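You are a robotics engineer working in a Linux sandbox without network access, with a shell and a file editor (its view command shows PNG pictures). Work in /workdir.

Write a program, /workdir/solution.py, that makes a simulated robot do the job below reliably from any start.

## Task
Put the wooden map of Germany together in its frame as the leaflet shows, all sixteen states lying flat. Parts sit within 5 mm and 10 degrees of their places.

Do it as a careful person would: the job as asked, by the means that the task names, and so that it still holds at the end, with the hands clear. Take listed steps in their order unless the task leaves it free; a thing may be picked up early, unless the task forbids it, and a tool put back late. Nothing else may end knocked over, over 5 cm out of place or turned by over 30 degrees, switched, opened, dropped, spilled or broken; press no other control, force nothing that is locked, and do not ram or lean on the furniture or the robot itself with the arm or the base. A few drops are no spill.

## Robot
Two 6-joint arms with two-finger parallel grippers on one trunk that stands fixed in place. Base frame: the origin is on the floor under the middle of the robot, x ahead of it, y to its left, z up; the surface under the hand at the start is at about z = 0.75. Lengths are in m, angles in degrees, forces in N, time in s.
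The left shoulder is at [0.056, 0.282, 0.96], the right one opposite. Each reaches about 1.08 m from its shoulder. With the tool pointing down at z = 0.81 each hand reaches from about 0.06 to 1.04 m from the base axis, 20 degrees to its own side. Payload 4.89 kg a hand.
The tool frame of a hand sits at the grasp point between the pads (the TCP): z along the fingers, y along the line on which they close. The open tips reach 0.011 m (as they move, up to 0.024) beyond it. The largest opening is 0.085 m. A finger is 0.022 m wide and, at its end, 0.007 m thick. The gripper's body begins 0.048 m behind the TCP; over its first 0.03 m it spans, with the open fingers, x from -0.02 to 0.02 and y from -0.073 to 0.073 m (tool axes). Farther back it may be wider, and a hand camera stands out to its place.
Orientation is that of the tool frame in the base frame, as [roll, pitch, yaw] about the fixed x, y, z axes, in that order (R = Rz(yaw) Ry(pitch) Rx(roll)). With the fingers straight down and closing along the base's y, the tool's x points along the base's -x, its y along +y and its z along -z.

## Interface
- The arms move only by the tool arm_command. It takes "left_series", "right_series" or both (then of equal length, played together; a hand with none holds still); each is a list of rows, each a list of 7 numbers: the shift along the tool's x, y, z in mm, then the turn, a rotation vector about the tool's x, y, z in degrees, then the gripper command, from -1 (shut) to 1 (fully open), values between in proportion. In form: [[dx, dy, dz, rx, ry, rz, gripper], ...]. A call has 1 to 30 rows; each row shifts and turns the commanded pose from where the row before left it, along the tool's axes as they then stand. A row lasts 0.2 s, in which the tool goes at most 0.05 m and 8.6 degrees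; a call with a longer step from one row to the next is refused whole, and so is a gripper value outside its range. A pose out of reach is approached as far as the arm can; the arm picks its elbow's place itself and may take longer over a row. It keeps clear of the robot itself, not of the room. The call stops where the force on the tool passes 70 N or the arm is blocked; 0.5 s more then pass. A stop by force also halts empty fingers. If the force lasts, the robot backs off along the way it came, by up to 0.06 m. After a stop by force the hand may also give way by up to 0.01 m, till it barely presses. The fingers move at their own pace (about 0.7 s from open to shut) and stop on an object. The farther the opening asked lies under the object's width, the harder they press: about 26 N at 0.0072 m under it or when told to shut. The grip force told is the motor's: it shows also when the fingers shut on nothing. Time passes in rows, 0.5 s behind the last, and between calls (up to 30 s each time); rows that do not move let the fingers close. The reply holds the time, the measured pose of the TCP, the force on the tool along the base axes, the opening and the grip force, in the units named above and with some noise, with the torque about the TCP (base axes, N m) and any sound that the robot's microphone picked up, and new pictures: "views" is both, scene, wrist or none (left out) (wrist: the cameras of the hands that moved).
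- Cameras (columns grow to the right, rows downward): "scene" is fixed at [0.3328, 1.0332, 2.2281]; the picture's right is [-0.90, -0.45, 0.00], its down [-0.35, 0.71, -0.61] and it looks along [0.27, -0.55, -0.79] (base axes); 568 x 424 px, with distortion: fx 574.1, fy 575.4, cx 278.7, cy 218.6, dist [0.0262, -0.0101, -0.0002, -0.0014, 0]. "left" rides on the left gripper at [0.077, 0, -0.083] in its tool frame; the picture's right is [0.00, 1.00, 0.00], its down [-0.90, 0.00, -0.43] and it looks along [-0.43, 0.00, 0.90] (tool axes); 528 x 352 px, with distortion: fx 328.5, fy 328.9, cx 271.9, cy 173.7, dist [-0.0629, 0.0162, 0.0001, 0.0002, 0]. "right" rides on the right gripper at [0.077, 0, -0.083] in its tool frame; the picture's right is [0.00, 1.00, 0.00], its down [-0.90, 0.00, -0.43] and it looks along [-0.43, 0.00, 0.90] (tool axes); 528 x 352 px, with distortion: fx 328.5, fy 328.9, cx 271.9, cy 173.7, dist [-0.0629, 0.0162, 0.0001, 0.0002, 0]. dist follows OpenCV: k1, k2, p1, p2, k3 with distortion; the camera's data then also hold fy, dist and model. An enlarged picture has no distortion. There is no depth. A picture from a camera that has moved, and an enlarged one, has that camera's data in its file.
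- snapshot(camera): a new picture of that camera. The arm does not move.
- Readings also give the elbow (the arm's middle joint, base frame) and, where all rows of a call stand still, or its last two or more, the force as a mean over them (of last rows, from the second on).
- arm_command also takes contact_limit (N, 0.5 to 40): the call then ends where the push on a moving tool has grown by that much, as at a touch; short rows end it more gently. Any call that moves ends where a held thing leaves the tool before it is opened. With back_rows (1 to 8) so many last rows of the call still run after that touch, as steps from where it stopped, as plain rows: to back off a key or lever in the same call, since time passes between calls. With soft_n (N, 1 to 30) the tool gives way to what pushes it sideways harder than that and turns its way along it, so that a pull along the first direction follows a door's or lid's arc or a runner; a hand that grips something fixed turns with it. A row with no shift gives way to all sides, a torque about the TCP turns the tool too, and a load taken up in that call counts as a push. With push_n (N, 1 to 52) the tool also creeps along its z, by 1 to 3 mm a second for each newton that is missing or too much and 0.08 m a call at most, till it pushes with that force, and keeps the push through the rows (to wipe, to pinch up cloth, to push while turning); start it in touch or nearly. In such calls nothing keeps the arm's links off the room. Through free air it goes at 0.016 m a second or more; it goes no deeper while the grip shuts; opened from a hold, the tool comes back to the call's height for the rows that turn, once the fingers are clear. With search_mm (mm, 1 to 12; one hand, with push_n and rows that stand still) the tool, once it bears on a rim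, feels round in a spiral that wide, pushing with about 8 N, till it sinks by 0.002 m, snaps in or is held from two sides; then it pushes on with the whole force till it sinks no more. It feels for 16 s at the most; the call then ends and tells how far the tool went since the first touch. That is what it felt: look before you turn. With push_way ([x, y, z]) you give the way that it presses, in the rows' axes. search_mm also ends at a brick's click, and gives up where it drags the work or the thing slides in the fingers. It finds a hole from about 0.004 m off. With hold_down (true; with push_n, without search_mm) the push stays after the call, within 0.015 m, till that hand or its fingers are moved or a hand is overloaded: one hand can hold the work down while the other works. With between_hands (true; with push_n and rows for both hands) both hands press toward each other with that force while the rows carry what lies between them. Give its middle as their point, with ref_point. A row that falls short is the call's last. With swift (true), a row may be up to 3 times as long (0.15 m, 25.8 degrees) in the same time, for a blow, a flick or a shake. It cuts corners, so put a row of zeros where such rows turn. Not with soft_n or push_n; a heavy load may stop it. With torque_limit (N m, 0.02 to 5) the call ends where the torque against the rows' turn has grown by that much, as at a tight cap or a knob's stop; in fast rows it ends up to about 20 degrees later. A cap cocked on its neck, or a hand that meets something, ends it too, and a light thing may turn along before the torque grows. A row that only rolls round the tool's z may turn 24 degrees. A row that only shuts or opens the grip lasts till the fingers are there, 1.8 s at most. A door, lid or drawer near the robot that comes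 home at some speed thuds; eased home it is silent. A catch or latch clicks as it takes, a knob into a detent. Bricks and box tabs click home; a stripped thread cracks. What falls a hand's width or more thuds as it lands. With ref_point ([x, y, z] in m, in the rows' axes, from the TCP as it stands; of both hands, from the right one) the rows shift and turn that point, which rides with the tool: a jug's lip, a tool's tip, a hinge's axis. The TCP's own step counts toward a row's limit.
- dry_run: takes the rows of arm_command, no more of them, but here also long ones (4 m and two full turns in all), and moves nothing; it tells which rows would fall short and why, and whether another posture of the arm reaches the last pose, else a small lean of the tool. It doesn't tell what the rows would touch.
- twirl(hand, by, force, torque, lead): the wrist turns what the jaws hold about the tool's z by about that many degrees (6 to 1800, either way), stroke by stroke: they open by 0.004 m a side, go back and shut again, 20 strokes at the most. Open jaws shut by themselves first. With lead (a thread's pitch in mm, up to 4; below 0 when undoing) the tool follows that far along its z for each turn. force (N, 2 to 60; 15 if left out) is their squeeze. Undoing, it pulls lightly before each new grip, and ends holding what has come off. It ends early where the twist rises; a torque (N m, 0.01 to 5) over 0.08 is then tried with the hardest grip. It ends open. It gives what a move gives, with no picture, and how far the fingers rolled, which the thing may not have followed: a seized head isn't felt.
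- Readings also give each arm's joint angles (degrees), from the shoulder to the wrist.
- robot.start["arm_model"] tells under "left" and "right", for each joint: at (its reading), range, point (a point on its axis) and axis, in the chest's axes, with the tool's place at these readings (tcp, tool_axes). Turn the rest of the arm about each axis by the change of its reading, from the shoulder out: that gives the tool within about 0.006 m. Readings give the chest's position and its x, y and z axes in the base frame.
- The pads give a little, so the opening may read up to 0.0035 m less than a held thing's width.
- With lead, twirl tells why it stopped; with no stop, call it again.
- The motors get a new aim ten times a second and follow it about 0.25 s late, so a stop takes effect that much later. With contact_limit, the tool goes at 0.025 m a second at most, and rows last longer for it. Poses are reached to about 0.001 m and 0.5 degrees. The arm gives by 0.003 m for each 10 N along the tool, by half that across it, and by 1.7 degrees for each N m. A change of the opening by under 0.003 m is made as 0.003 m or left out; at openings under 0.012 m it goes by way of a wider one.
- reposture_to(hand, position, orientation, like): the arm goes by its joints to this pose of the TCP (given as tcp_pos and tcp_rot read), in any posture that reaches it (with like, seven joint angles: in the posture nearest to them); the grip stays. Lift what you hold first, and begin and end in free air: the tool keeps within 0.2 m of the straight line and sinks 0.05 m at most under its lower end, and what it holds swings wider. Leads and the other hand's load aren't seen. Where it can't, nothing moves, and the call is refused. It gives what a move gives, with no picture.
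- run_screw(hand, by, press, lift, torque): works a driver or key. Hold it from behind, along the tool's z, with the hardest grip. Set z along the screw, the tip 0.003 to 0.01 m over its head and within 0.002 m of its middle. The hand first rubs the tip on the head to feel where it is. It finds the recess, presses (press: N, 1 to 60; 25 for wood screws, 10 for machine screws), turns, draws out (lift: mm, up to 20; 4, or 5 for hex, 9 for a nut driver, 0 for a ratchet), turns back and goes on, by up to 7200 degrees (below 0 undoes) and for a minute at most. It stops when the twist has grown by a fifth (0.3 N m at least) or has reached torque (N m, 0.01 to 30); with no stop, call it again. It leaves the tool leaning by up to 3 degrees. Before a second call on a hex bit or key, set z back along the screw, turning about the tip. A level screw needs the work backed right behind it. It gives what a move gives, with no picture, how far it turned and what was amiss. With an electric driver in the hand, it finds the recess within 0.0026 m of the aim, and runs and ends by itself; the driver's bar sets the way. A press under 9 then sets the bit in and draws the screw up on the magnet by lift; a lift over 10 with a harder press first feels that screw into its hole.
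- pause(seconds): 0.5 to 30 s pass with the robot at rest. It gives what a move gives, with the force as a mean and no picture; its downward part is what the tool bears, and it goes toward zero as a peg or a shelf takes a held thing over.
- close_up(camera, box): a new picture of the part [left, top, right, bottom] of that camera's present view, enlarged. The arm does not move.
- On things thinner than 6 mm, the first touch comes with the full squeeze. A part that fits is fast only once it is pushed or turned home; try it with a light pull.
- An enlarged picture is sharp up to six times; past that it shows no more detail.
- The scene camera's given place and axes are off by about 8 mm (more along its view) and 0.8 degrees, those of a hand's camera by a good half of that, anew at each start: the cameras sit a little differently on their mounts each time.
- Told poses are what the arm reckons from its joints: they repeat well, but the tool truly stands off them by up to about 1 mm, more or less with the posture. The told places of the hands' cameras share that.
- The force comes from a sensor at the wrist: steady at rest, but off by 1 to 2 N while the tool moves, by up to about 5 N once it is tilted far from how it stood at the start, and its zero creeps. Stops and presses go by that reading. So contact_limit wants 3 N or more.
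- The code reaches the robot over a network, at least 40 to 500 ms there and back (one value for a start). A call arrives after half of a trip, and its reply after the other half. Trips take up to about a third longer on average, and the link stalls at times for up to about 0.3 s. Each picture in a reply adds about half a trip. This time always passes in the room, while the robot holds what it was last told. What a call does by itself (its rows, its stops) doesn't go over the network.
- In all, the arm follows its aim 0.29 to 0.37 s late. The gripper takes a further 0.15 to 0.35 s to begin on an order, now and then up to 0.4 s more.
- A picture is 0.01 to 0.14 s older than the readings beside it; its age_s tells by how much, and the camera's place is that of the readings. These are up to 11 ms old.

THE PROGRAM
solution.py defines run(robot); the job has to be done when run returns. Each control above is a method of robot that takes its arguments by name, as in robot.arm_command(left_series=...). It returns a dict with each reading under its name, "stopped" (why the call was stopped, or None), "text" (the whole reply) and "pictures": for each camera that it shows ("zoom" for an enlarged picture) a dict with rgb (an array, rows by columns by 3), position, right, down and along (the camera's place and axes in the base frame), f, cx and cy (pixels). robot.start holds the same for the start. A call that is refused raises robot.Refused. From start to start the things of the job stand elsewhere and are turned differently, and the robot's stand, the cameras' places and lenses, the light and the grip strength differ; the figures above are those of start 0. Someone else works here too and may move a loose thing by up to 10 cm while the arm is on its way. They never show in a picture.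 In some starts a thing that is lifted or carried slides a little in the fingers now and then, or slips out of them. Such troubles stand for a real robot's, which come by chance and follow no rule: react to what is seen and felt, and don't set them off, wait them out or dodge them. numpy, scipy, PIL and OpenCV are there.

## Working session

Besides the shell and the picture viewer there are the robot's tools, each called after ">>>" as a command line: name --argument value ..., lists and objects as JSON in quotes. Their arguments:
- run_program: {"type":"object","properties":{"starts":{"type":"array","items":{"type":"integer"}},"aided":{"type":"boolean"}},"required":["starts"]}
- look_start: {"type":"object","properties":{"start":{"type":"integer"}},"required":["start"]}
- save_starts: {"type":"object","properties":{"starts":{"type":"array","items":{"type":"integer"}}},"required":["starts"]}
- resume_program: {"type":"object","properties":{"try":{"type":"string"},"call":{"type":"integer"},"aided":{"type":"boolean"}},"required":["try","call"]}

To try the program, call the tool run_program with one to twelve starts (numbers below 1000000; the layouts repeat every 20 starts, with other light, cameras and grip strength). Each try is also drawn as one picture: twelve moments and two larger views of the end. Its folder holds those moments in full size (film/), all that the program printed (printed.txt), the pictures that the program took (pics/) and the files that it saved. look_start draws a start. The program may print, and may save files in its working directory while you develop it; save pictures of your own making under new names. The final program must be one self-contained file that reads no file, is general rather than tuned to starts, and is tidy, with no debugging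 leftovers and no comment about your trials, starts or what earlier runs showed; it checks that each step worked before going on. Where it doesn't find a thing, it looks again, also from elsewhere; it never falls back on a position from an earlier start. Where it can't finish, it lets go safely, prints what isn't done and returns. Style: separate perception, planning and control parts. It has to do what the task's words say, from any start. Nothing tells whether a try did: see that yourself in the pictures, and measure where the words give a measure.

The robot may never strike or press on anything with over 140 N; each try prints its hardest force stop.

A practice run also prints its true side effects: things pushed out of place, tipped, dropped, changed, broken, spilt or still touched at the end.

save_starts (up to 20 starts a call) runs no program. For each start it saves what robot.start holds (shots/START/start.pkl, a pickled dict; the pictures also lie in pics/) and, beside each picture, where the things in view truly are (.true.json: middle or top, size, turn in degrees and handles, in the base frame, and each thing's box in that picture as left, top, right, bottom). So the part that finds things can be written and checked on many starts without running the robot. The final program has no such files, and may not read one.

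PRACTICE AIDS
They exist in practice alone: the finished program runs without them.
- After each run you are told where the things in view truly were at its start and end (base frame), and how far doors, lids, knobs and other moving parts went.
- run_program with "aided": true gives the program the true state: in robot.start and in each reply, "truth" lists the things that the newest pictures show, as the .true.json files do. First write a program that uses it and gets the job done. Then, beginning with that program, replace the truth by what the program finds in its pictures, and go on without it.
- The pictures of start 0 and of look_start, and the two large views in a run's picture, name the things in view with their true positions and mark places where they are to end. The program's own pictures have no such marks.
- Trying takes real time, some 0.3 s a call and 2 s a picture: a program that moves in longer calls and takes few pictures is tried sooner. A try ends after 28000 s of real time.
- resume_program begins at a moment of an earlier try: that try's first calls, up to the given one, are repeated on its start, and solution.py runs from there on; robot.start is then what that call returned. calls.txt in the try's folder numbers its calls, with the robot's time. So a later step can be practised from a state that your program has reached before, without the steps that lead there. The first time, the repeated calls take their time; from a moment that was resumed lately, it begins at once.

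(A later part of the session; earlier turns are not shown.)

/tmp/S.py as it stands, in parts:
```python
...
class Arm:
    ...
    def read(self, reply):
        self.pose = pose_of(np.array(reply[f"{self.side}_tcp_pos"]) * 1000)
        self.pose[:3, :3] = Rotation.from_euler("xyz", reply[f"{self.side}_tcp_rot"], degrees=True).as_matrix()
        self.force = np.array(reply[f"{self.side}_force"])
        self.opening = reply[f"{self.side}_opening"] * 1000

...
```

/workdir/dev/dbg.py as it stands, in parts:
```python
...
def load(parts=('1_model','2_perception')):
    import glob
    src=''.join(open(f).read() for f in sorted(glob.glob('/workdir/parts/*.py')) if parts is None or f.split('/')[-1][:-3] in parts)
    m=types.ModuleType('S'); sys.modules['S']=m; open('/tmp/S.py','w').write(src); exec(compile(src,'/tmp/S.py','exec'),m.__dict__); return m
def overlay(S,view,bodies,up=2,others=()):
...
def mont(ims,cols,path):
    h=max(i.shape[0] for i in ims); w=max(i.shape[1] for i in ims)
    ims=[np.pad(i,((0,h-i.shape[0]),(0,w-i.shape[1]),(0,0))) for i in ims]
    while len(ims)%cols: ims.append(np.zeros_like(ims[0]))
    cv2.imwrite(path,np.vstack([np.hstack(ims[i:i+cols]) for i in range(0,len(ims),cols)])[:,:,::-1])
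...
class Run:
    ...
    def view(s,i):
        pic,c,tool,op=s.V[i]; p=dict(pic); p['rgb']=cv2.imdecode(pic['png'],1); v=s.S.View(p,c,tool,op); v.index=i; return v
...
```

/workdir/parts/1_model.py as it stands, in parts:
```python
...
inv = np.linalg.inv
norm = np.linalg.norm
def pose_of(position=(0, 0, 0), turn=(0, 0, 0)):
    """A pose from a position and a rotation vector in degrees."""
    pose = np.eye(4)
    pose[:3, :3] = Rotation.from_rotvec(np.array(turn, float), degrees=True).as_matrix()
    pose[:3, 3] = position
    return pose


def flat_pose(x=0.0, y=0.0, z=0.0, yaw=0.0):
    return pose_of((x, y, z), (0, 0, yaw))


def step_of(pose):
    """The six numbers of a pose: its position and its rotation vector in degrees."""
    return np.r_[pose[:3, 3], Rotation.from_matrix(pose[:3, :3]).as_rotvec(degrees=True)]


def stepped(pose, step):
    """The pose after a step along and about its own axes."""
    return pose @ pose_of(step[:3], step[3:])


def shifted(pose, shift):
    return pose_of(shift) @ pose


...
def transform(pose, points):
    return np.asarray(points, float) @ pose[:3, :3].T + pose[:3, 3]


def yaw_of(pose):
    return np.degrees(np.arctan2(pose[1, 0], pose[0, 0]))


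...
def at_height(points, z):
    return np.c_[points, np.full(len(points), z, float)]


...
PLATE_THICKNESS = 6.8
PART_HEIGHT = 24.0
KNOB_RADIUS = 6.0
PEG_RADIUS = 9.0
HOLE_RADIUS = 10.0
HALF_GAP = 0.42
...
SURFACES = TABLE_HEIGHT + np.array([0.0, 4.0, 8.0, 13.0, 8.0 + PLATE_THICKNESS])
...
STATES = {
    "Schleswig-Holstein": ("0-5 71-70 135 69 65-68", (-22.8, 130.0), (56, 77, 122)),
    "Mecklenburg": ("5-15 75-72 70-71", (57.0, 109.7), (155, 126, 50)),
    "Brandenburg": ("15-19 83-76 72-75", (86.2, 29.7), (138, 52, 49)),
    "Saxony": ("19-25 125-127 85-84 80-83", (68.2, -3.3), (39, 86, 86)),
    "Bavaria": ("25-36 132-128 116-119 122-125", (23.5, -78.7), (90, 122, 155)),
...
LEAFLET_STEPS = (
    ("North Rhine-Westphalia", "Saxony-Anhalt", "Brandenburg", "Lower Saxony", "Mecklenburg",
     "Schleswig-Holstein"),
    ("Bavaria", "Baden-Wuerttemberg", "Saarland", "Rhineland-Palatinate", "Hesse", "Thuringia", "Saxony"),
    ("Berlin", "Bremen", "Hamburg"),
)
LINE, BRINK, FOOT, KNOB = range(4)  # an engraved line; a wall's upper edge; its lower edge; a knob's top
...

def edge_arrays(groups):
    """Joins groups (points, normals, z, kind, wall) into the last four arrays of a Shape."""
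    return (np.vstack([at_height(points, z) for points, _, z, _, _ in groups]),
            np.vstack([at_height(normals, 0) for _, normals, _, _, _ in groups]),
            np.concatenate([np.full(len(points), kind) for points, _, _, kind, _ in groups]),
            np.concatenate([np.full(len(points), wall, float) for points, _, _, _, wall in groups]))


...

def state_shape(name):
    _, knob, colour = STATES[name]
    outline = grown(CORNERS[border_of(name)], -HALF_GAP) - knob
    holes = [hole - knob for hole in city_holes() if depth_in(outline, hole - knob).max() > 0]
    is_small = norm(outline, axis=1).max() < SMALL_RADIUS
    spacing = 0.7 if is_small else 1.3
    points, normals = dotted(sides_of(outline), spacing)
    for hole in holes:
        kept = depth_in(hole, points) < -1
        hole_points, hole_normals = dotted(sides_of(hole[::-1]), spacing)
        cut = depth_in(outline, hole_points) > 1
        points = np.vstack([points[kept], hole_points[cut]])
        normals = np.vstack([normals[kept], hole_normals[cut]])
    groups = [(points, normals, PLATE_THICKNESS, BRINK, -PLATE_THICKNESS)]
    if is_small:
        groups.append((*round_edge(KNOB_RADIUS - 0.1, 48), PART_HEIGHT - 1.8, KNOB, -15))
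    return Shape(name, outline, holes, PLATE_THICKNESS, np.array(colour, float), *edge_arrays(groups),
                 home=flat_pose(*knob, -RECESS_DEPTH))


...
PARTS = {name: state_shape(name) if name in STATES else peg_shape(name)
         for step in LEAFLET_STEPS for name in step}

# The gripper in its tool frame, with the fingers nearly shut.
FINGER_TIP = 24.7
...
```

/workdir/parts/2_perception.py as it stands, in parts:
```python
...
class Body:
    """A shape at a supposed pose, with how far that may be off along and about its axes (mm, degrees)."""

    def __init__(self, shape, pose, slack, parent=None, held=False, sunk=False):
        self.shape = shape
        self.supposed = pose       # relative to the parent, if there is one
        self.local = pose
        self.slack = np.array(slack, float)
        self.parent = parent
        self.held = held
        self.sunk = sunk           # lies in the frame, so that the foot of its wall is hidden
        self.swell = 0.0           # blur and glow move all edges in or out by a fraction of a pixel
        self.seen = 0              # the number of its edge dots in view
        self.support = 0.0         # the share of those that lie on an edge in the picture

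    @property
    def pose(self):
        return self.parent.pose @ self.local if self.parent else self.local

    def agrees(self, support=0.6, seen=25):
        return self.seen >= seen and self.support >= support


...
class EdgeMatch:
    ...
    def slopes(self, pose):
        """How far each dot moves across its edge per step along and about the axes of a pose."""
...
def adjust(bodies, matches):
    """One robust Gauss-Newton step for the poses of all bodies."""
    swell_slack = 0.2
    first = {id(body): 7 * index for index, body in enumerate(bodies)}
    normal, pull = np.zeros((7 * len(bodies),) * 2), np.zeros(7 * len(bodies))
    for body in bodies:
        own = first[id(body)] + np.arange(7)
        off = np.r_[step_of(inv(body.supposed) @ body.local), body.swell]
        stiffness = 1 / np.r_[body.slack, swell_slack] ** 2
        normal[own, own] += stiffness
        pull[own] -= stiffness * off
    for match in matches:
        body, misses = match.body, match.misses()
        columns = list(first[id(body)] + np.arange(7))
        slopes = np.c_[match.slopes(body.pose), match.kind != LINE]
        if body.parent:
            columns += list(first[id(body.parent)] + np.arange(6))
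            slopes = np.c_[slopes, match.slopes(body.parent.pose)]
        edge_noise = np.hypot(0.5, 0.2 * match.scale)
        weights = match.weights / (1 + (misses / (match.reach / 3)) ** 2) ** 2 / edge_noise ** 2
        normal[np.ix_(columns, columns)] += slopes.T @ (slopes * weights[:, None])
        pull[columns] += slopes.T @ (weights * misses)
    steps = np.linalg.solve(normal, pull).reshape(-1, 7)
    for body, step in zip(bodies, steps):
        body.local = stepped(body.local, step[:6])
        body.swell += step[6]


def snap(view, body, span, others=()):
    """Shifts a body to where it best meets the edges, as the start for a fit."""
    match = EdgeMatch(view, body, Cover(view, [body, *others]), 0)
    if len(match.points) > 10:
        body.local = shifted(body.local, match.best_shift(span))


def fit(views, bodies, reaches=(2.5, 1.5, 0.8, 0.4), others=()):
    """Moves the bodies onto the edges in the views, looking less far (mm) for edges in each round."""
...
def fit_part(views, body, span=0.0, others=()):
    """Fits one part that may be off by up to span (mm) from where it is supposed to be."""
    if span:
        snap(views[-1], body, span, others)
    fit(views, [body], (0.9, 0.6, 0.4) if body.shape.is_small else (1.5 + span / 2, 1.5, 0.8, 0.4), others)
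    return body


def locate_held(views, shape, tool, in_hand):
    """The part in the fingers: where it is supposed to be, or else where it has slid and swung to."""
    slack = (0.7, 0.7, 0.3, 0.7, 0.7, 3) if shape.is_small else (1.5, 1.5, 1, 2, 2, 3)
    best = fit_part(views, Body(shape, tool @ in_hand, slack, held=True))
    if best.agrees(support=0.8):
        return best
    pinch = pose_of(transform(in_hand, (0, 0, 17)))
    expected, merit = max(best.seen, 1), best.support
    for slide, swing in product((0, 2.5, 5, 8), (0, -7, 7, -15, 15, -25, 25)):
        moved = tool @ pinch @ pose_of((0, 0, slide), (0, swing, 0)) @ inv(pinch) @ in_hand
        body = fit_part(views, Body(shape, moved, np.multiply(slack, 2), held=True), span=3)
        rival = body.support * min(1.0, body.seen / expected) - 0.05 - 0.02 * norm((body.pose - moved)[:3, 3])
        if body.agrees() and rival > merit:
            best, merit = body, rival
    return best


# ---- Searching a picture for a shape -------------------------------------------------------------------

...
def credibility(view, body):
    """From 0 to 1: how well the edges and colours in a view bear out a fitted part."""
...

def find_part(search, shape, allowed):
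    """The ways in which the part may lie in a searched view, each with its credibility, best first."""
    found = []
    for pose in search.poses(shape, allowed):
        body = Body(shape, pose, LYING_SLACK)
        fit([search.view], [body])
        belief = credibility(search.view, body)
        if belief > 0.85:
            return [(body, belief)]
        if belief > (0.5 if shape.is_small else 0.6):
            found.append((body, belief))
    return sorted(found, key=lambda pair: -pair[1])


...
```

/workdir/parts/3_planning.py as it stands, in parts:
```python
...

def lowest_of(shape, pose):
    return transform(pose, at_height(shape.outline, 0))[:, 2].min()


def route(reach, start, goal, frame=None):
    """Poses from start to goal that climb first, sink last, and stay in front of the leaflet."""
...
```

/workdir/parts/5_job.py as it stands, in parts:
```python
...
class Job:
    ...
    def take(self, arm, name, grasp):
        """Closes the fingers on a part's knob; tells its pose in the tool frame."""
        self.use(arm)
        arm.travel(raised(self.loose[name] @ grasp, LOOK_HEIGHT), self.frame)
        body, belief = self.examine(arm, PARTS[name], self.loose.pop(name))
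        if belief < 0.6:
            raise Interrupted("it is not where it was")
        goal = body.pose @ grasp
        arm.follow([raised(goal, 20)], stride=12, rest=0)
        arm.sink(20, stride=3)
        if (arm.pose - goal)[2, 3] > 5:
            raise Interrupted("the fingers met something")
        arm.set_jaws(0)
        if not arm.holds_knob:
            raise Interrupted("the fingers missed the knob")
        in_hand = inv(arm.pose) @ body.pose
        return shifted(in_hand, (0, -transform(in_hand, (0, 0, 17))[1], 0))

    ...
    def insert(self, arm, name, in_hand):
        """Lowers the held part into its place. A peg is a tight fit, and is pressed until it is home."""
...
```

View /workdir/v/a.png

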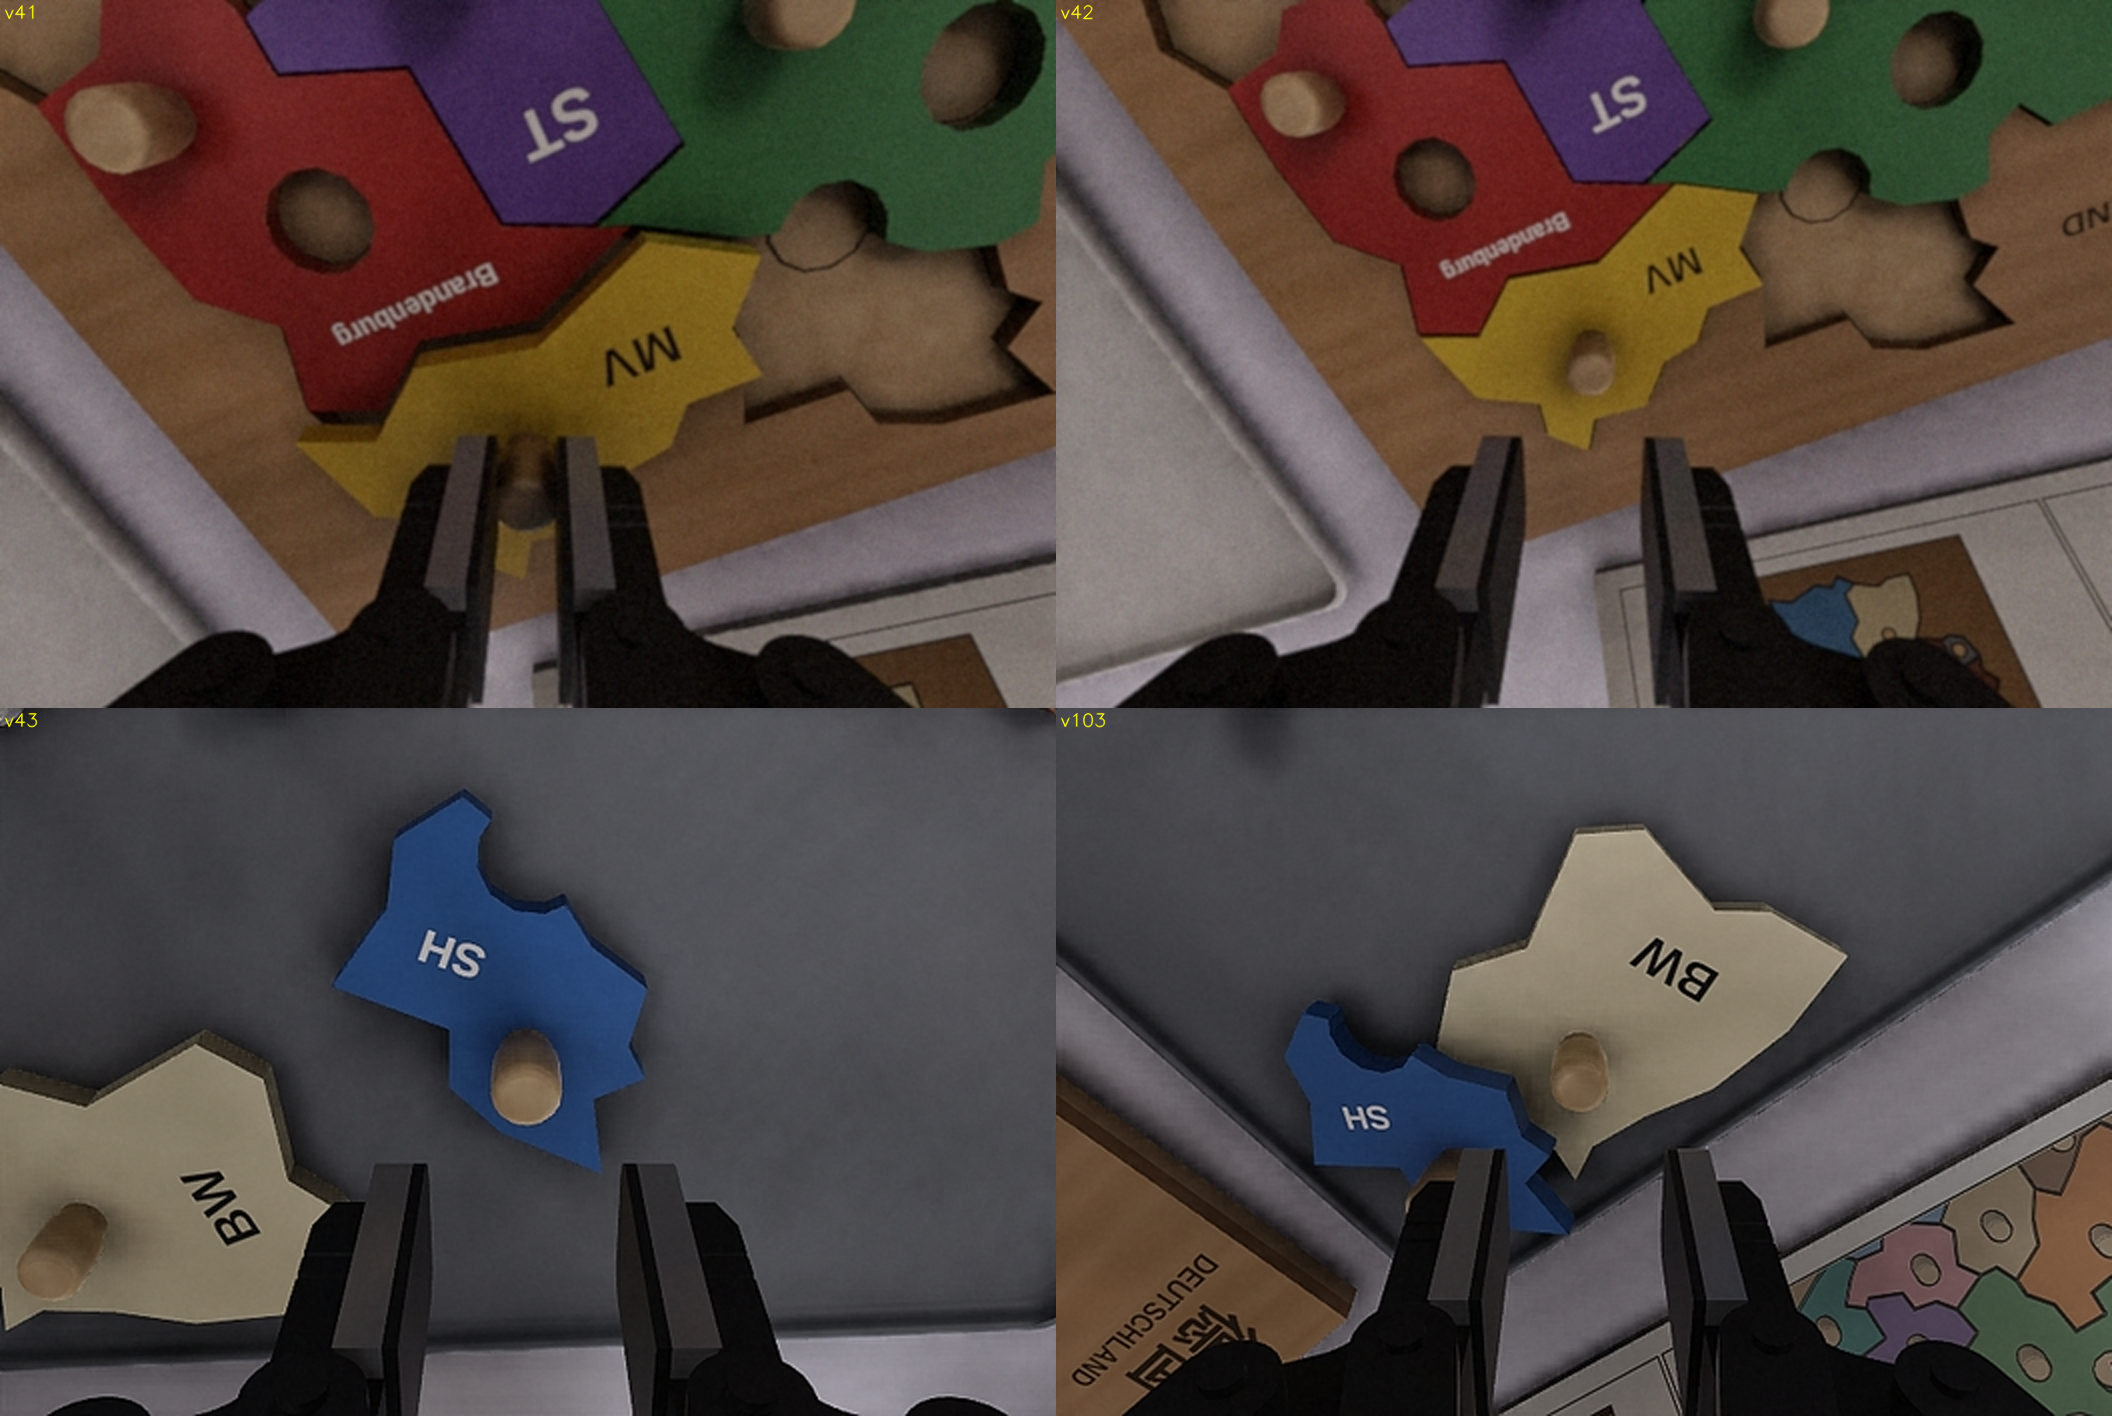

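```bash
cd /workdir && python3 - <<'E'
import re
def sub(path, old, new):
    s=open(path).read(); assert s.count(old)==1, (path, old[:50], s.count(old)); open(path,'w').write(s.replace(old,new))
m='parts/1_model.py'; q='parts/2_perception.py'; j='parts/5_job.py'
sub(m,'''def state_shape(name):
''','''def state_shape(name, with_knob=False):
    """A state's plate. The round top of the knob is a poor edge, and is left out where the plate is enough."""
''')
sub(m,"    if is_small:\n        groups.append","    if is_small or with_knob:\n        groups.append")
sub(m,"for step in LEAFLET_STEPS for name in step}\n","for step in LEAFLET_STEPS for name in step}\nWITH_KNOB = {**PARTS, **{name: state_shape(name, with_knob=True) for name in STATES}}\n")
sub(m,"KNOB_RADIUS = 6.0\n","KNOB_RADIUS = 6.0\nPINCH_HEIGHT = 17.0      # where the pads hold a knob\n")
sub(q,'''    """A shape at a supposed pose, with how far that may be off along and about its axes (mm, degrees)."""

    def __init__(self, shape, pose, slack, parent=None, held=False, sunk=False):''','''    """A shape at a supposed pose, with how far that may be off along and about the axes of a pivot (mm, degrees)."""

    def __init__(self, shape, pose, slack, pivot=np.eye(4), parent=None, held=False, sunk=False):''')
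sub(q,"        self.parent = parent\n","        self.pivot = pivot         # in the shape's coordinates\n        self.parent = parent\n")
sub(q,"off = np.r_[step_of(inv(body.supposed) @ body.local), body.swell]","off = np.r_[step_of(inv(body.supposed @ body.pivot) @ body.local @ body.pivot), body.swell]")
sub(q,"np.c_[match.slopes(body.pose), match.kind != LINE]","np.c_[match.slopes(body.pose @ body.pivot), match.kind != LINE]")
sub(q,"body.local = stepped(body.local, step[:6])","body.local = stepped(body.local @ body.pivot, step[:6]) @ inv(body.pivot)")
s=open(q).read()
a=s.index("def locate_held("); b=s.index("# ---- Searching a picture")
s=s[:a]+'''def pinch_of(in_hand):
    """Where the pads hold a knob, in the part's coordinates: z along the knob, y the way they close."""
    return flat_pose(z=PINCH_HEIGHT, yaw=np.degrees(np.arctan2(-in_hand[1, 0], in_hand[1, 1])))


def squared(in_hand):
    """A part's pose in the tool frame, with the knob flat between the pads."""
    pinch = pinch_of(in_hand)
    return in_hand @ pinch @ pose_of(turn=(np.degrees(np.arcsin(in_hand[1, 2])), 0, 0)) @ inv(pinch)


def locate_held(views, shape, tool, in_hand):
    """The part in the fingers: where it is supposed to be, or else where it has slid and swung to."""
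    slack = np.array((0.7, 0.7, 0.3, 0.3, 0.7, 3) if shape.is_small else (1.5, 1.0, 1, 0.3, 2, 3))
    supposed, pinch = tool @ squared(in_hand), pinch_of(in_hand)
    best = fit_part(views, Body(shape, supposed, slack, pinch, held=True))
    if best.agrees(support=0.8):
        return best
    expected, merit = max(best.seen, 1), best.support
    for slide, swing in product((0, 2.5, 5, 8), (0, -7, 7, -15, 15, -25, 25)):
        moved = supposed @ pinch @ pose_of((0, 0, -slide), (0, swing, 0)) @ inv(pinch)
        body = fit_part(views, Body(shape, moved, slack * (2, 1, 2, 1, 2, 2), pinch, held=True), span=3)
        rival = body.support * min(1.0, body.seen / expected) - 0.05 - 0.02 * norm((body.pose - moved)[:3, 3])
        if body.agrees() and rival > merit:
            best, merit = body, rival
    return best


'''+s[b:]
a=s.index("def find_part(")
s=s[:a]+'''def locate_tilted(view, name, pose):
    """A part that has come to rest on something, and seems to lie near a pose."""
    shape = WITH_KNOB[name]
    middle = pose_of((*shape.outline.mean(axis=0), PLATE_THICKNESS))
    eye, centre = view.pose[:3, 3], (pose @ middle)[:3, 3]
    guesses = [pose]
    for lean, bearing in product((9, 20, 33), np.radians(range(0, 360, 45))):
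        turn = lean * np.array([np.cos(bearing), np.sin(bearing), 0])
        guess = pose_of(centre, turn) @ flat_pose(yaw=yaw_of(pose)) @ inv(middle)
        lift = SURFACES[1] - lowest_of(shape, guess)
        guesses.append(shifted(guess, (eye - centre) * lift / (eye - centre)[2]))
    bodies = [Body(shape, guess, (8, 8, 8, 8, 8, 12), middle) for guess in guesses]
    for body in bodies:
        snap(view, body, 5)
        fit([view], [body], reaches=np.array([4, 3, 2, 1.5, 0.8, 0.4]).clip(max=1.2 if shape.is_small else 4))
    return max(bodies, key=lambda body: credibility(view, body))


'''+s[a:]
open(q,'w').write(s)
p='parts/3_planning.py'
sub(p,'''def lowest_of(shape, pose):
    return transform(pose, at_height(shape.outline, 0))[:, 2].min()


''','')
sub(m,"def edge_arrays(",'''def lowest_of(shape, pose):
    return transform(pose, at_height(shape.outline, 0))[:, 2].min()


def edge_arrays(''')
sub(j,'''        in_hand = inv(arm.pose) @ body.pose
        return shifted(in_hand, (0, -transform(in_hand, (0, 0, 17))[1], 0))''','''        in_hand = squared(inv(arm.pose) @ body.pose)
        return shifted(in_hand, (0, -transform(in_hand, (0, 0, PINCH_HEIGHT))[1], 0))''')
E
cat > t18.py <<'E'
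import sys,time; sys.path.insert(0,'dev')
from dbg import *
S=load(None); r=lambda x,n=1: np.round(x,n).tolist()
R=Run(S,'012_start211')
for k in (82,84,86,94,96):
    e=R.L[k]; vs=[R.view(i) for i in e['views']]; tool,ih=e['extra']
    if k in(82,94): ih0=ih
    b=S.locate_held(vs,S.PARTS['Thuringia'],tool,ih0); new=S.inv(tool)@b.pose
    print(k,round(b.support,2),b.seen,r((new-ih0)[:3,3]),r(S.step_of(new@S.inv(ih0))[3:]),'roll',r(np.degrees(np.arcsin(S.squared(S.inv(tool)@e['bodies'][0]['pose'])[1,2])),2))
R=Run(S,'012_start205'); ims=[]
for k in range(43,55):
    e=R.L[k]; v=R.view(e['views'][0]); t=time.time()
    b=S.locate_tilted(v,'Schleswig-Holstein',e['bodies'][0]['pose'])
    print(k,round(S.credibility(v,b),2),round(b.support,2),b.seen,r(b.pose[:3,3]),r(b.pose[:3,2],2),r(S.yaw_of(b.pose)),round(time.time()-t,1)); ims.append(overlay(S,v,[b],1))
mont(ims,4,'v/a.png')
E
python3 t18.py
```

```text
82 0.86 73 [-1.1, -0.0, 6.2] [0.4, -8.7, -1.1] roll 0.0
84 0.89 70 [0.1, 0.0, 1.5] [0.3, -0.2, -1.3] roll 0.0
86 0.89 70 [-0.5, 0.3, 2.4] [0.2, -1.2, -0.4] roll 0.0
94 0.85 65 [-0.3, -0.2, -0.1] [-0.1, 0.6, 0.0] roll 0.0
96 0.97 66 [-0.3, -0.2, 0.2] [-0.1, 0.3, -0.0] roll -0.0
43 0.98 0.98 138 [841.0, 249.5, 761.6] [-0.08, -0.23, 0.97] -120.9 0.9
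44 1.0 1.0 138 [841.0, 249.5, 761.6] [-0.08, -0.23, 0.97] -120.9 0.9
45 1.0 1.0 139 [841.1, 249.4, 761.6] [-0.08, -0.23, 0.97] -120.9 0.9
46 0.99 0.99 140 [841.1, 249.6, 761.5] [-0.08, -0.23, 0.97] -120.9 0.9
47 1.0 1.0 179 [841.0, 249.8, 761.7] [-0.09, -0.23, 0.97] -120.9 1.0
48 0.92 0.92 136 [840.7, 249.5, 762.4] [-0.09, -0.22, 0.97] -121.0 0.9
49 0.99 0.99 157 [841.0, 249.5, 762.0] [-0.09, -0.23, 0.97] -121.0 0.9
50 0.99 0.99 157 [841.0, 249.6, 762.0] [-0.09, -0.23, 0.97] -121.0 0.9
51 0.99 0.99 157 [840.8, 249.6, 761.4] [-0.09, -0.22, 0.97] -121.1 0.9
52 0.98 0.98 157 [840.8, 249.6, 761.5] [-0.09, -0.22, 0.97] -121.1 0.9
53 0.95 0.95 149 [840.8, 249.3, 762.2] [-0.08, -0.22, 0.97] -121.1 0.9
54 0.94 0.94 159 [840.7, 249.4, 761.2] [-0.08, -0.22, 0.97] -121.0 1.0
```

```bash
cd /workdir && cat build.sh && wc -l parts/*.py dev/*.py && cat parts/1_model.py
```

```text
#!/bin/bash
cd /workdir; cat parts/*.py > solution.py
if [ "$1" = dev ]; then cat dev/hook.py >> solution.py; fi
python3 -c "import ast;ast.parse(open('/workdir/solution.py').read())"; wc -l solution.py
  319 parts/1_model.py
  549 parts/2_perception.py
  227 parts/3_planning.py
  134 parts/4_control.py
  387 parts/5_job.py
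   32 dev/base.py
   50 dev/dbg.py
   29 dev/graph.py
   89 dev/hook.py
 1816 total
"""Puts the wooden map of Germany together in its frame, in the order of the leaflet.

The hand cameras are calibrated on the frame's engraved borders. Each part is found by its outline and
colour, taken by its knob, measured in the fingers against the frame and its neighbours, lowered in
small steps with an eye on the force, and checked once it is let go.

Sections: geometry, the puzzle, perception, planning, control, the job.
Lengths are in mm and poses are 4 x 4 matrices in the robot's base frame, unless said otherwise.
"""
from contextlib import contextmanager, suppress
from dataclasses import dataclass
from itertools import product

import cv2
import numpy as np
from scipy import ndimage
from scipy.optimize import least_squares, minimize
from scipy.spatial.transform import Rotation

# ======================================================================================================
# Geometry
# ======================================================================================================

inv = np.linalg.inv
norm = np.linalg.norm


def pose_of(position=(0, 0, 0), turn=(0, 0, 0)):
    """A pose from a position and a rotation vector in degrees."""
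    pose = np.eye(4)
    pose[:3, :3] = Rotation.from_rotvec(np.array(turn, float), degrees=True).as_matrix()
    pose[:3, 3] = position
    return pose


def flat_pose(x=0.0, y=0.0, z=0.0, yaw=0.0):
    return pose_of((x, y, z), (0, 0, yaw))


def step_of(pose):
    """The six numbers of a pose: its position and its rotation vector in degrees."""
    return np.r_[pose[:3, 3], Rotation.from_matrix(pose[:3, :3]).as_rotvec(degrees=True)]


def stepped(pose, step):
    """The pose after a step along and about its own axes."""
    return pose @ pose_of(step[:3], step[3:])


def shifted(pose, shift):
    return pose_of(shift) @ pose


def raised(pose, height):
    return shifted(pose, (0, 0, height))


def transform(pose, points):
    return np.asarray(points, float) @ pose[:3, :3].T + pose[:3, 3]


def yaw_of(pose):
    return np.degrees(np.arctan2(pose[1, 0], pose[0, 0]))


def lean_of(pose):
    """The angle between the pose's z axis and the z axis that it is told in."""
    return np.degrees(np.arccos(np.clip(pose[2, 2], -1, 1)))


def wrap(angle):
    return (angle + 180) % 360 - 180


def at_height(points, z):
    return np.c_[points, np.full(len(points), z, float)]


def circle(radius, count, centre=(0, 0)):
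    """A regular polygon, clockwise."""
    angles = -2 * np.pi * np.arange(count) / count
    return np.asarray(centre) + radius * np.c_[np.cos(angles), np.sin(angles)]


def grown(polygon, distance):
    """A clockwise polygon with all its sides moved outward."""
    sides = np.roll(polygon, -1, axis=0) - polygon
    normals = np.c_[-sides[:, 1], sides[:, 0]] / norm(sides, axis=1)[:, None]
    before = np.roll(normals, 1, axis=0)
    return polygon + distance * (normals + before) / (1 + (normals * before).sum(axis=1))[:, None]


def sides_of(polygon):
    return list(zip(polygon, np.roll(polygon, -1, axis=0)))


def dotted(segments, spacing, margin=1.0):
    """Points along line segments, off their ends, and the normals to their left."""
    points, normals = [], []
    for start, end in segments:
        length = norm(end - start)
        along = (end - start) / length
        free = max(length - 2 * margin, 0)
        count = max(1, round(free / spacing))
        for offset in (length - free) / 2 + free * (np.arange(count) + 0.5) / count:
            points.append(start + offset * along)
            normals.append((-along[1], along[0]))
    return np.array(points), np.array(normals)


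def depth_in(polygon, points):
    """How far each point lies inside a polygon; negative outside."""
    contour = np.float32(polygon).reshape(-1, 1, 2)
    return np.array([cv2.pointPolygonTest(contour, (float(x), float(y)), True) for x, y in points])


def box_corners(*ranges):
    return np.array(list(product(*ranges)), float)


# ======================================================================================================
# The puzzle
#
# Map coordinates: the origin is the middle of the frame's top face, x east, y north. A part's own
# coordinates have the same axes, with the origin in its underside, beneath the knob.
# ======================================================================================================

TABLE_HEIGHT = 750.0
FRAME_SIZE = (260.0, 330.0, 13.0)
RECESS_DEPTH = 5.0
PLATE_THICKNESS = 6.8
PART_HEIGHT = 24.0
KNOB_RADIUS = 6.0
PINCH_HEIGHT = 17.0      # where the pads hold a knob
PEG_RADIUS = 9.0
HOLE_RADIUS = 10.0
HALF_GAP = 0.42
SMALL_RADIUS = 20.0
# What a part may lie on: the table, a tray, the floor of the recess, the frame's top, the parts in it.
SURFACES = TABLE_HEIGHT + np.array([0.0, 4.0, 8.0, 13.0, 8.0 + PLATE_THICKNESS])

# Corners of the borders; the first OUTER_CORNERS of them run clockwise round the country.
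OUTER_CORNERS = 69
CORNERS = np.array([
    (-46.08, 149.99), (-23.93, 148.07), (-11.51, 142.16), (-7.78, 131.07), (14.57, 130.24), (9.73, 112.49),
    (24.75, 112.47), (30.92, 120.39), (41.07, 122.40), (50.99, 132.98), (65.76, 131.05), (72.00, 140.41),
    (80.60, 130.28), (78.13, 120.02), (93.12, 111.30), (98.08, 88.13), (91.81, 69.90), (103.81, 57.99),
    (106.05, 37.51), (105.54, 18.51), (113.75, 5.85), (108.09, -9.76), (96.63, -6.04), (75.86, -17.64),
    (62.32, -26.64), (45.77, -35.53), (50.76, -45.42), (49.51, -55.25), (60.62, -68.97), (84.07, -92.21),
    (57.80, -117.49), (64.46, -141.32), (43.40, -135.08), (15.97, -146.10), (1.01, -140.97),
    (-6.37, -149.99), (-20.08, -140.19), (-41.32, -133.46), (-51.23, -138.98), (-71.59, -139.40),
    (-71.13, -118.53), (-64.87, -97.85), (-55.48, -84.09), (-76.15, -78.94), (-84.93, -81.30),
    (-94.81, -77.75), (-101.78, -60.85), (-98.54, -50.48), (-107.97, -40.23), (-101.52, -30.40),
    (-110.54, -13.71), (-113.50, -2.78), (-106.02, 12.71), (-111.67, 27.63), (-92.37, 31.58),
    (-85.39, 45.01), (-93.03, 57.23), (-84.85, 61.23), (-81.12, 85.01), (-85.62, 90.07), (-79.89, 101.87),
    (-61.25, 102.66), (-55.03, 94.78), (-48.27, 98.70), (-46.25, 109.33), (-38.77, 110.58),
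    (-40.03, 122.30), (-45.65, 127.53), (-38.29, 134.99), (-26.90, 106.68), (3.48, 89.44), (12.17, 100.80),
    (20.83, 78.78), (45.78, 89.13), (68.13, 83.81), (83.18, 94.81), (28.45, 76.15), (43.18, 69.14),
    (45.80, 39.54), (65.86, 31.49), (65.83, 22.15), (68.17, 12.50), (84.61, 10.44), (90.28, 16.82),
    (43.20, 17.88), (44.47, -0.83), (40.86, -5.16), (24.56, 0.78), (23.50, 11.13), (12.19, 12.52),
    (5.51, 20.88), (2.84, 35.51), (13.84, 41.48), (8.53, 69.11), (-13.11, 11.17), (-21.47, 11.17),
    (-25.79, 21.21), (-25.78, 29.48), (-33.77, 39.48), (-35.16, 54.53), (-50.00, 53.13), (-50.94, 42.07),
    (-61.86, 39.54), (-69.81, 53.21), (-43.80, 10.49), (-48.82, -1.84), (-58.12, -15.80), (-66.15, -7.18),
    (-78.30, -16.09), (-91.33, -28.57), (-58.84, -31.58), (-65.83, -40.12), (-53.80, -43.44),
    (-50.80, -60.15), (-49.14, -71.35), (-40.14, -66.46), (-33.82, -60.18), (-36.46, -39.43),
    (-23.91, -35.55), (-10.16, -22.82), (-13.80, -15.81), (-6.50, 0.81), (5.86, -33.47), (18.53, -32.42),
    (22.22, -25.82), (36.50, -26.81), (44.33, -18.99), (53.24, -7.15), (-20.25, -52.16), (-8.87, -62.95),
    (-0.16, -94.09), (-11.44, -106.46), (-8.48, -132.18), (-84.84, -55.11), (-76.87, -61.08),
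    (-11.48, 95.47), (-40.14, 78.14), (73.15, 55.16),
])

# The border of each state as runs of corners, the place of its knob, and the colour of its paint.
STATES = {
    "Schleswig-Holstein": ("0-5 71-70 135 69 65-68", (-22.8, 130.0), (56, 77, 122)),
    "Mecklenburg": ("5-15 75-72 70-71", (57.0, 109.7), (155, 126, 50)),
    "Brandenburg": ("15-19 83-76 72-75", (86.2, 29.7), (138, 52, 49)),
    "Saxony": ("19-25 125-127 85-84 80-83", (68.2, -3.3), (39, 86, 86)),
    "Bavaria": ("25-36 132-128 116-119 122-125", (23.5, -78.7), (90, 122, 155)),
    "Baden-Wuerttemberg": ("36-42 114-113 115-116 128-132", (-33.9, -91.1), (170, 157, 134)),
    "Rhineland-Palatinate": ("42-43 134-133 46-49 109-106 110-114", (-82.5, -38.1), (102, 70, 54)),
    "Saarland": ("43-46 133-134", (-87.4, -68.1), (86, 83, 84)),
    "North Rhine-Westphalia": ("49-55 103-96 104-109", (-69.9, 19.6), (152, 86, 48)),
    "Lower Saxony": ("55-65 69 135 70 72 76 93-90 94-103", (-12.0, 55.5), (49, 83, 51)),
    "Saxony-Anhalt": ("76-80 84-93", (30.9, 27.7), (89, 66, 108)),
    "Thuringia": ("90-85 127-122 119-121 94", (8.6, -8.7), (146, 95, 105)),
    "Hesse": ("96-94 121-115 113-110 106-104", (-32.8, -11.5), (160, 136, 104)),
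}
# The city states are round pegs: the corner at the middle of each one's hole, and its colour.
CITIES = {
    "Berlin": (137, (165, 163, 163)),
    "Bremen": (136, (36, 33, 32)),
    "Hamburg": (135, (100, 38, 35)),
}
FRAME_COLOUR = (150, 110, 75)
KNOB_COLOUR = (155, 128, 98)

# The leaflet's steps after the frame: the north, the south, the cities.
LEAFLET_STEPS = (
    ("North Rhine-Westphalia", "Saxony-Anhalt", "Brandenburg", "Lower Saxony", "Mecklenburg",
     "Schleswig-Holstein"),
    ("Bavaria", "Baden-Wuerttemberg", "Saarland", "Rhineland-Palatinate", "Hesse", "Thuringia", "Saxony"),
    ("Berlin", "Bremen", "Hamburg"),
)

LINE, BRINK, FOOT, KNOB = range(4)  # an engraved line; a wall's upper edge; its lower edge; a knob's top


@dataclass
class Shape:
    """What a camera can see of a rigid thing, in the thing's own coordinates."""
    name: str
    outline: np.ndarray   # of its top face, clockwise
    holes: list
    top: float            # height of the top face
    colour: np.ndarray
    points: np.ndarray    # dots on its edges
    outward: np.ndarray   # for each dot, the way off the face
    kind: np.ndarray
    wall: np.ndarray      # for each dot, the way to the other edge of its wall, along z
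    home: np.ndarray = None   # a part's place in map coordinates
    is_peg: bool = False

    @property
    def radius(self):
        return norm(self.outline, axis=1).max()

    @property
    def is_small(self):
        return self.radius < SMALL_RADIUS


def lowest_of(shape, pose):
    return transform(pose, at_height(shape.outline, 0))[:, 2].min()


def edge_arrays(groups):
    """Joins groups (points, normals, z, kind, wall) into the last four arrays of a Shape."""
    return (np.vstack([at_height(points, z) for points, _, z, _, _ in groups]),
            np.vstack([at_height(normals, 0) for _, normals, _, _, _ in groups]),
            np.concatenate([np.full(len(points), kind) for points, _, _, kind, _ in groups]),
            np.concatenate([np.full(len(points), wall, float) for points, _, _, _, wall in groups]))


def border_of(state):
    corners = []
    for span in STATES[state][0].split():
        first, _, last = span.partition("-")
        first, last = int(first), int(last or first)
        corners += range(first, last + 1) if last >= first else range(first, last - 1, -1)
    return corners


def city_holes():
    return [circle(HOLE_RADIUS, 12, CORNERS[corner]) for corner, _ in CITIES.values()]


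def round_edge(radius, count):
    return circle(radius, count), circle(1.0, count)


def state_shape(name, with_knob=False):
    """A state's plate. The round top of the knob is a poor edge, and is left out where the plate is enough."""
    _, knob, colour = STATES[name]
    outline = grown(CORNERS[border_of(name)], -HALF_GAP) - knob
    holes = [hole - knob for hole in city_holes() if depth_in(outline, hole - knob).max() > 0]
    is_small = norm(outline, axis=1).max() < SMALL_RADIUS
    spacing = 0.7 if is_small else 1.3
    points, normals = dotted(sides_of(outline), spacing)
    for hole in holes:
        kept = depth_in(hole, points) < -1
        hole_points, hole_normals = dotted(sides_of(hole[::-1]), spacing)
        cut = depth_in(outline, hole_points) > 1
        points = np.vstack([points[kept], hole_points[cut]])
        normals = np.vstack([normals[kept], hole_normals[cut]])
    groups = [(points, normals, PLATE_THICKNESS, BRINK, -PLATE_THICKNESS)]
    if is_small or with_knob:
        groups.append((*round_edge(KNOB_RADIUS - 0.1, 48), PART_HEIGHT - 1.8, KNOB, -15))
    return Shape(name, outline, holes, PLATE_THICKNESS, np.array(colour, float), *edge_arrays(groups),
                 home=flat_pose(*knob, -RECESS_DEPTH))


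def peg_shape(name):
    corner, colour = CITIES[name]
    edges = edge_arrays([(*round_edge(PEG_RADIUS, 72), PLATE_THICKNESS, BRINK, -PLATE_THICKNESS),
                         (*round_edge(PEG_RADIUS, 72), 0.55, FOOT, PLATE_THICKNESS),
                         (*round_edge(KNOB_RADIUS - 0.05, 64), PART_HEIGHT - 0.95, KNOB, -15)])
    return Shape(name, circle(PEG_RADIUS, 24), [], PLATE_THICKNESS, np.array(colour, float), *edges,
                 home=flat_pose(*CORNERS[corner], -RECESS_DEPTH), is_peg=True)


def frame_shape():
    width, length, height = FRAME_SIZE
    outline = np.array([(-1, 1), (1, 1), (1, -1), (-1, -1)]) * (width / 2, length / 2)
    recess = grown(CORNERS[:OUTER_CORNERS], HALF_GAP)
    sides = {side for state in STATES for side in sides_of(border_of(state))}
    shared = [(CORNERS[a], CORNERS[b]) for a, b in sorted(sides) if a < b and (b, a) in sides]
    lines, normals = dotted(shared, 2.0, margin=1.5)
    kept = depth_in(recess, lines) > 6
    for hole in city_holes():
        kept &= depth_in(hole, lines) < -1.5
    rings = dotted([side for hole in city_holes() for side in sides_of(hole)], 2.0)
    line_height = 0.2 - RECESS_DEPTH
    edges = edge_arrays([(lines[kept], normals[kept], line_height, LINE, 0),
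                         (*rings, line_height, LINE, 0),
                         (*dotted(sides_of(recess[::-1]), 1.6), 0, BRINK, -RECESS_DEPTH),
                         (*dotted(sides_of(outline), 3.0, margin=3), 0, BRINK, -height)])
    return Shape("frame", outline, [recess], 0.0, np.array(FRAME_COLOUR, float), *edges)


FRAME = frame_shape()
PARTS = {name: state_shape(name) if name in STATES else peg_shape(name)
         for step in LEAFLET_STEPS for name in step}
WITH_KNOB = {**PARTS, **{name: state_shape(name, with_knob=True) for name in STATES}}

# The gripper in its tool frame, with the fingers nearly shut.
FINGER_TIP = 24.7
FINGER_HALF_WIDTH = 11.0
FINGER_THICKNESS = 7.0
POINTING_DOWN = pose_of(turn=(0, 180, 0))
```

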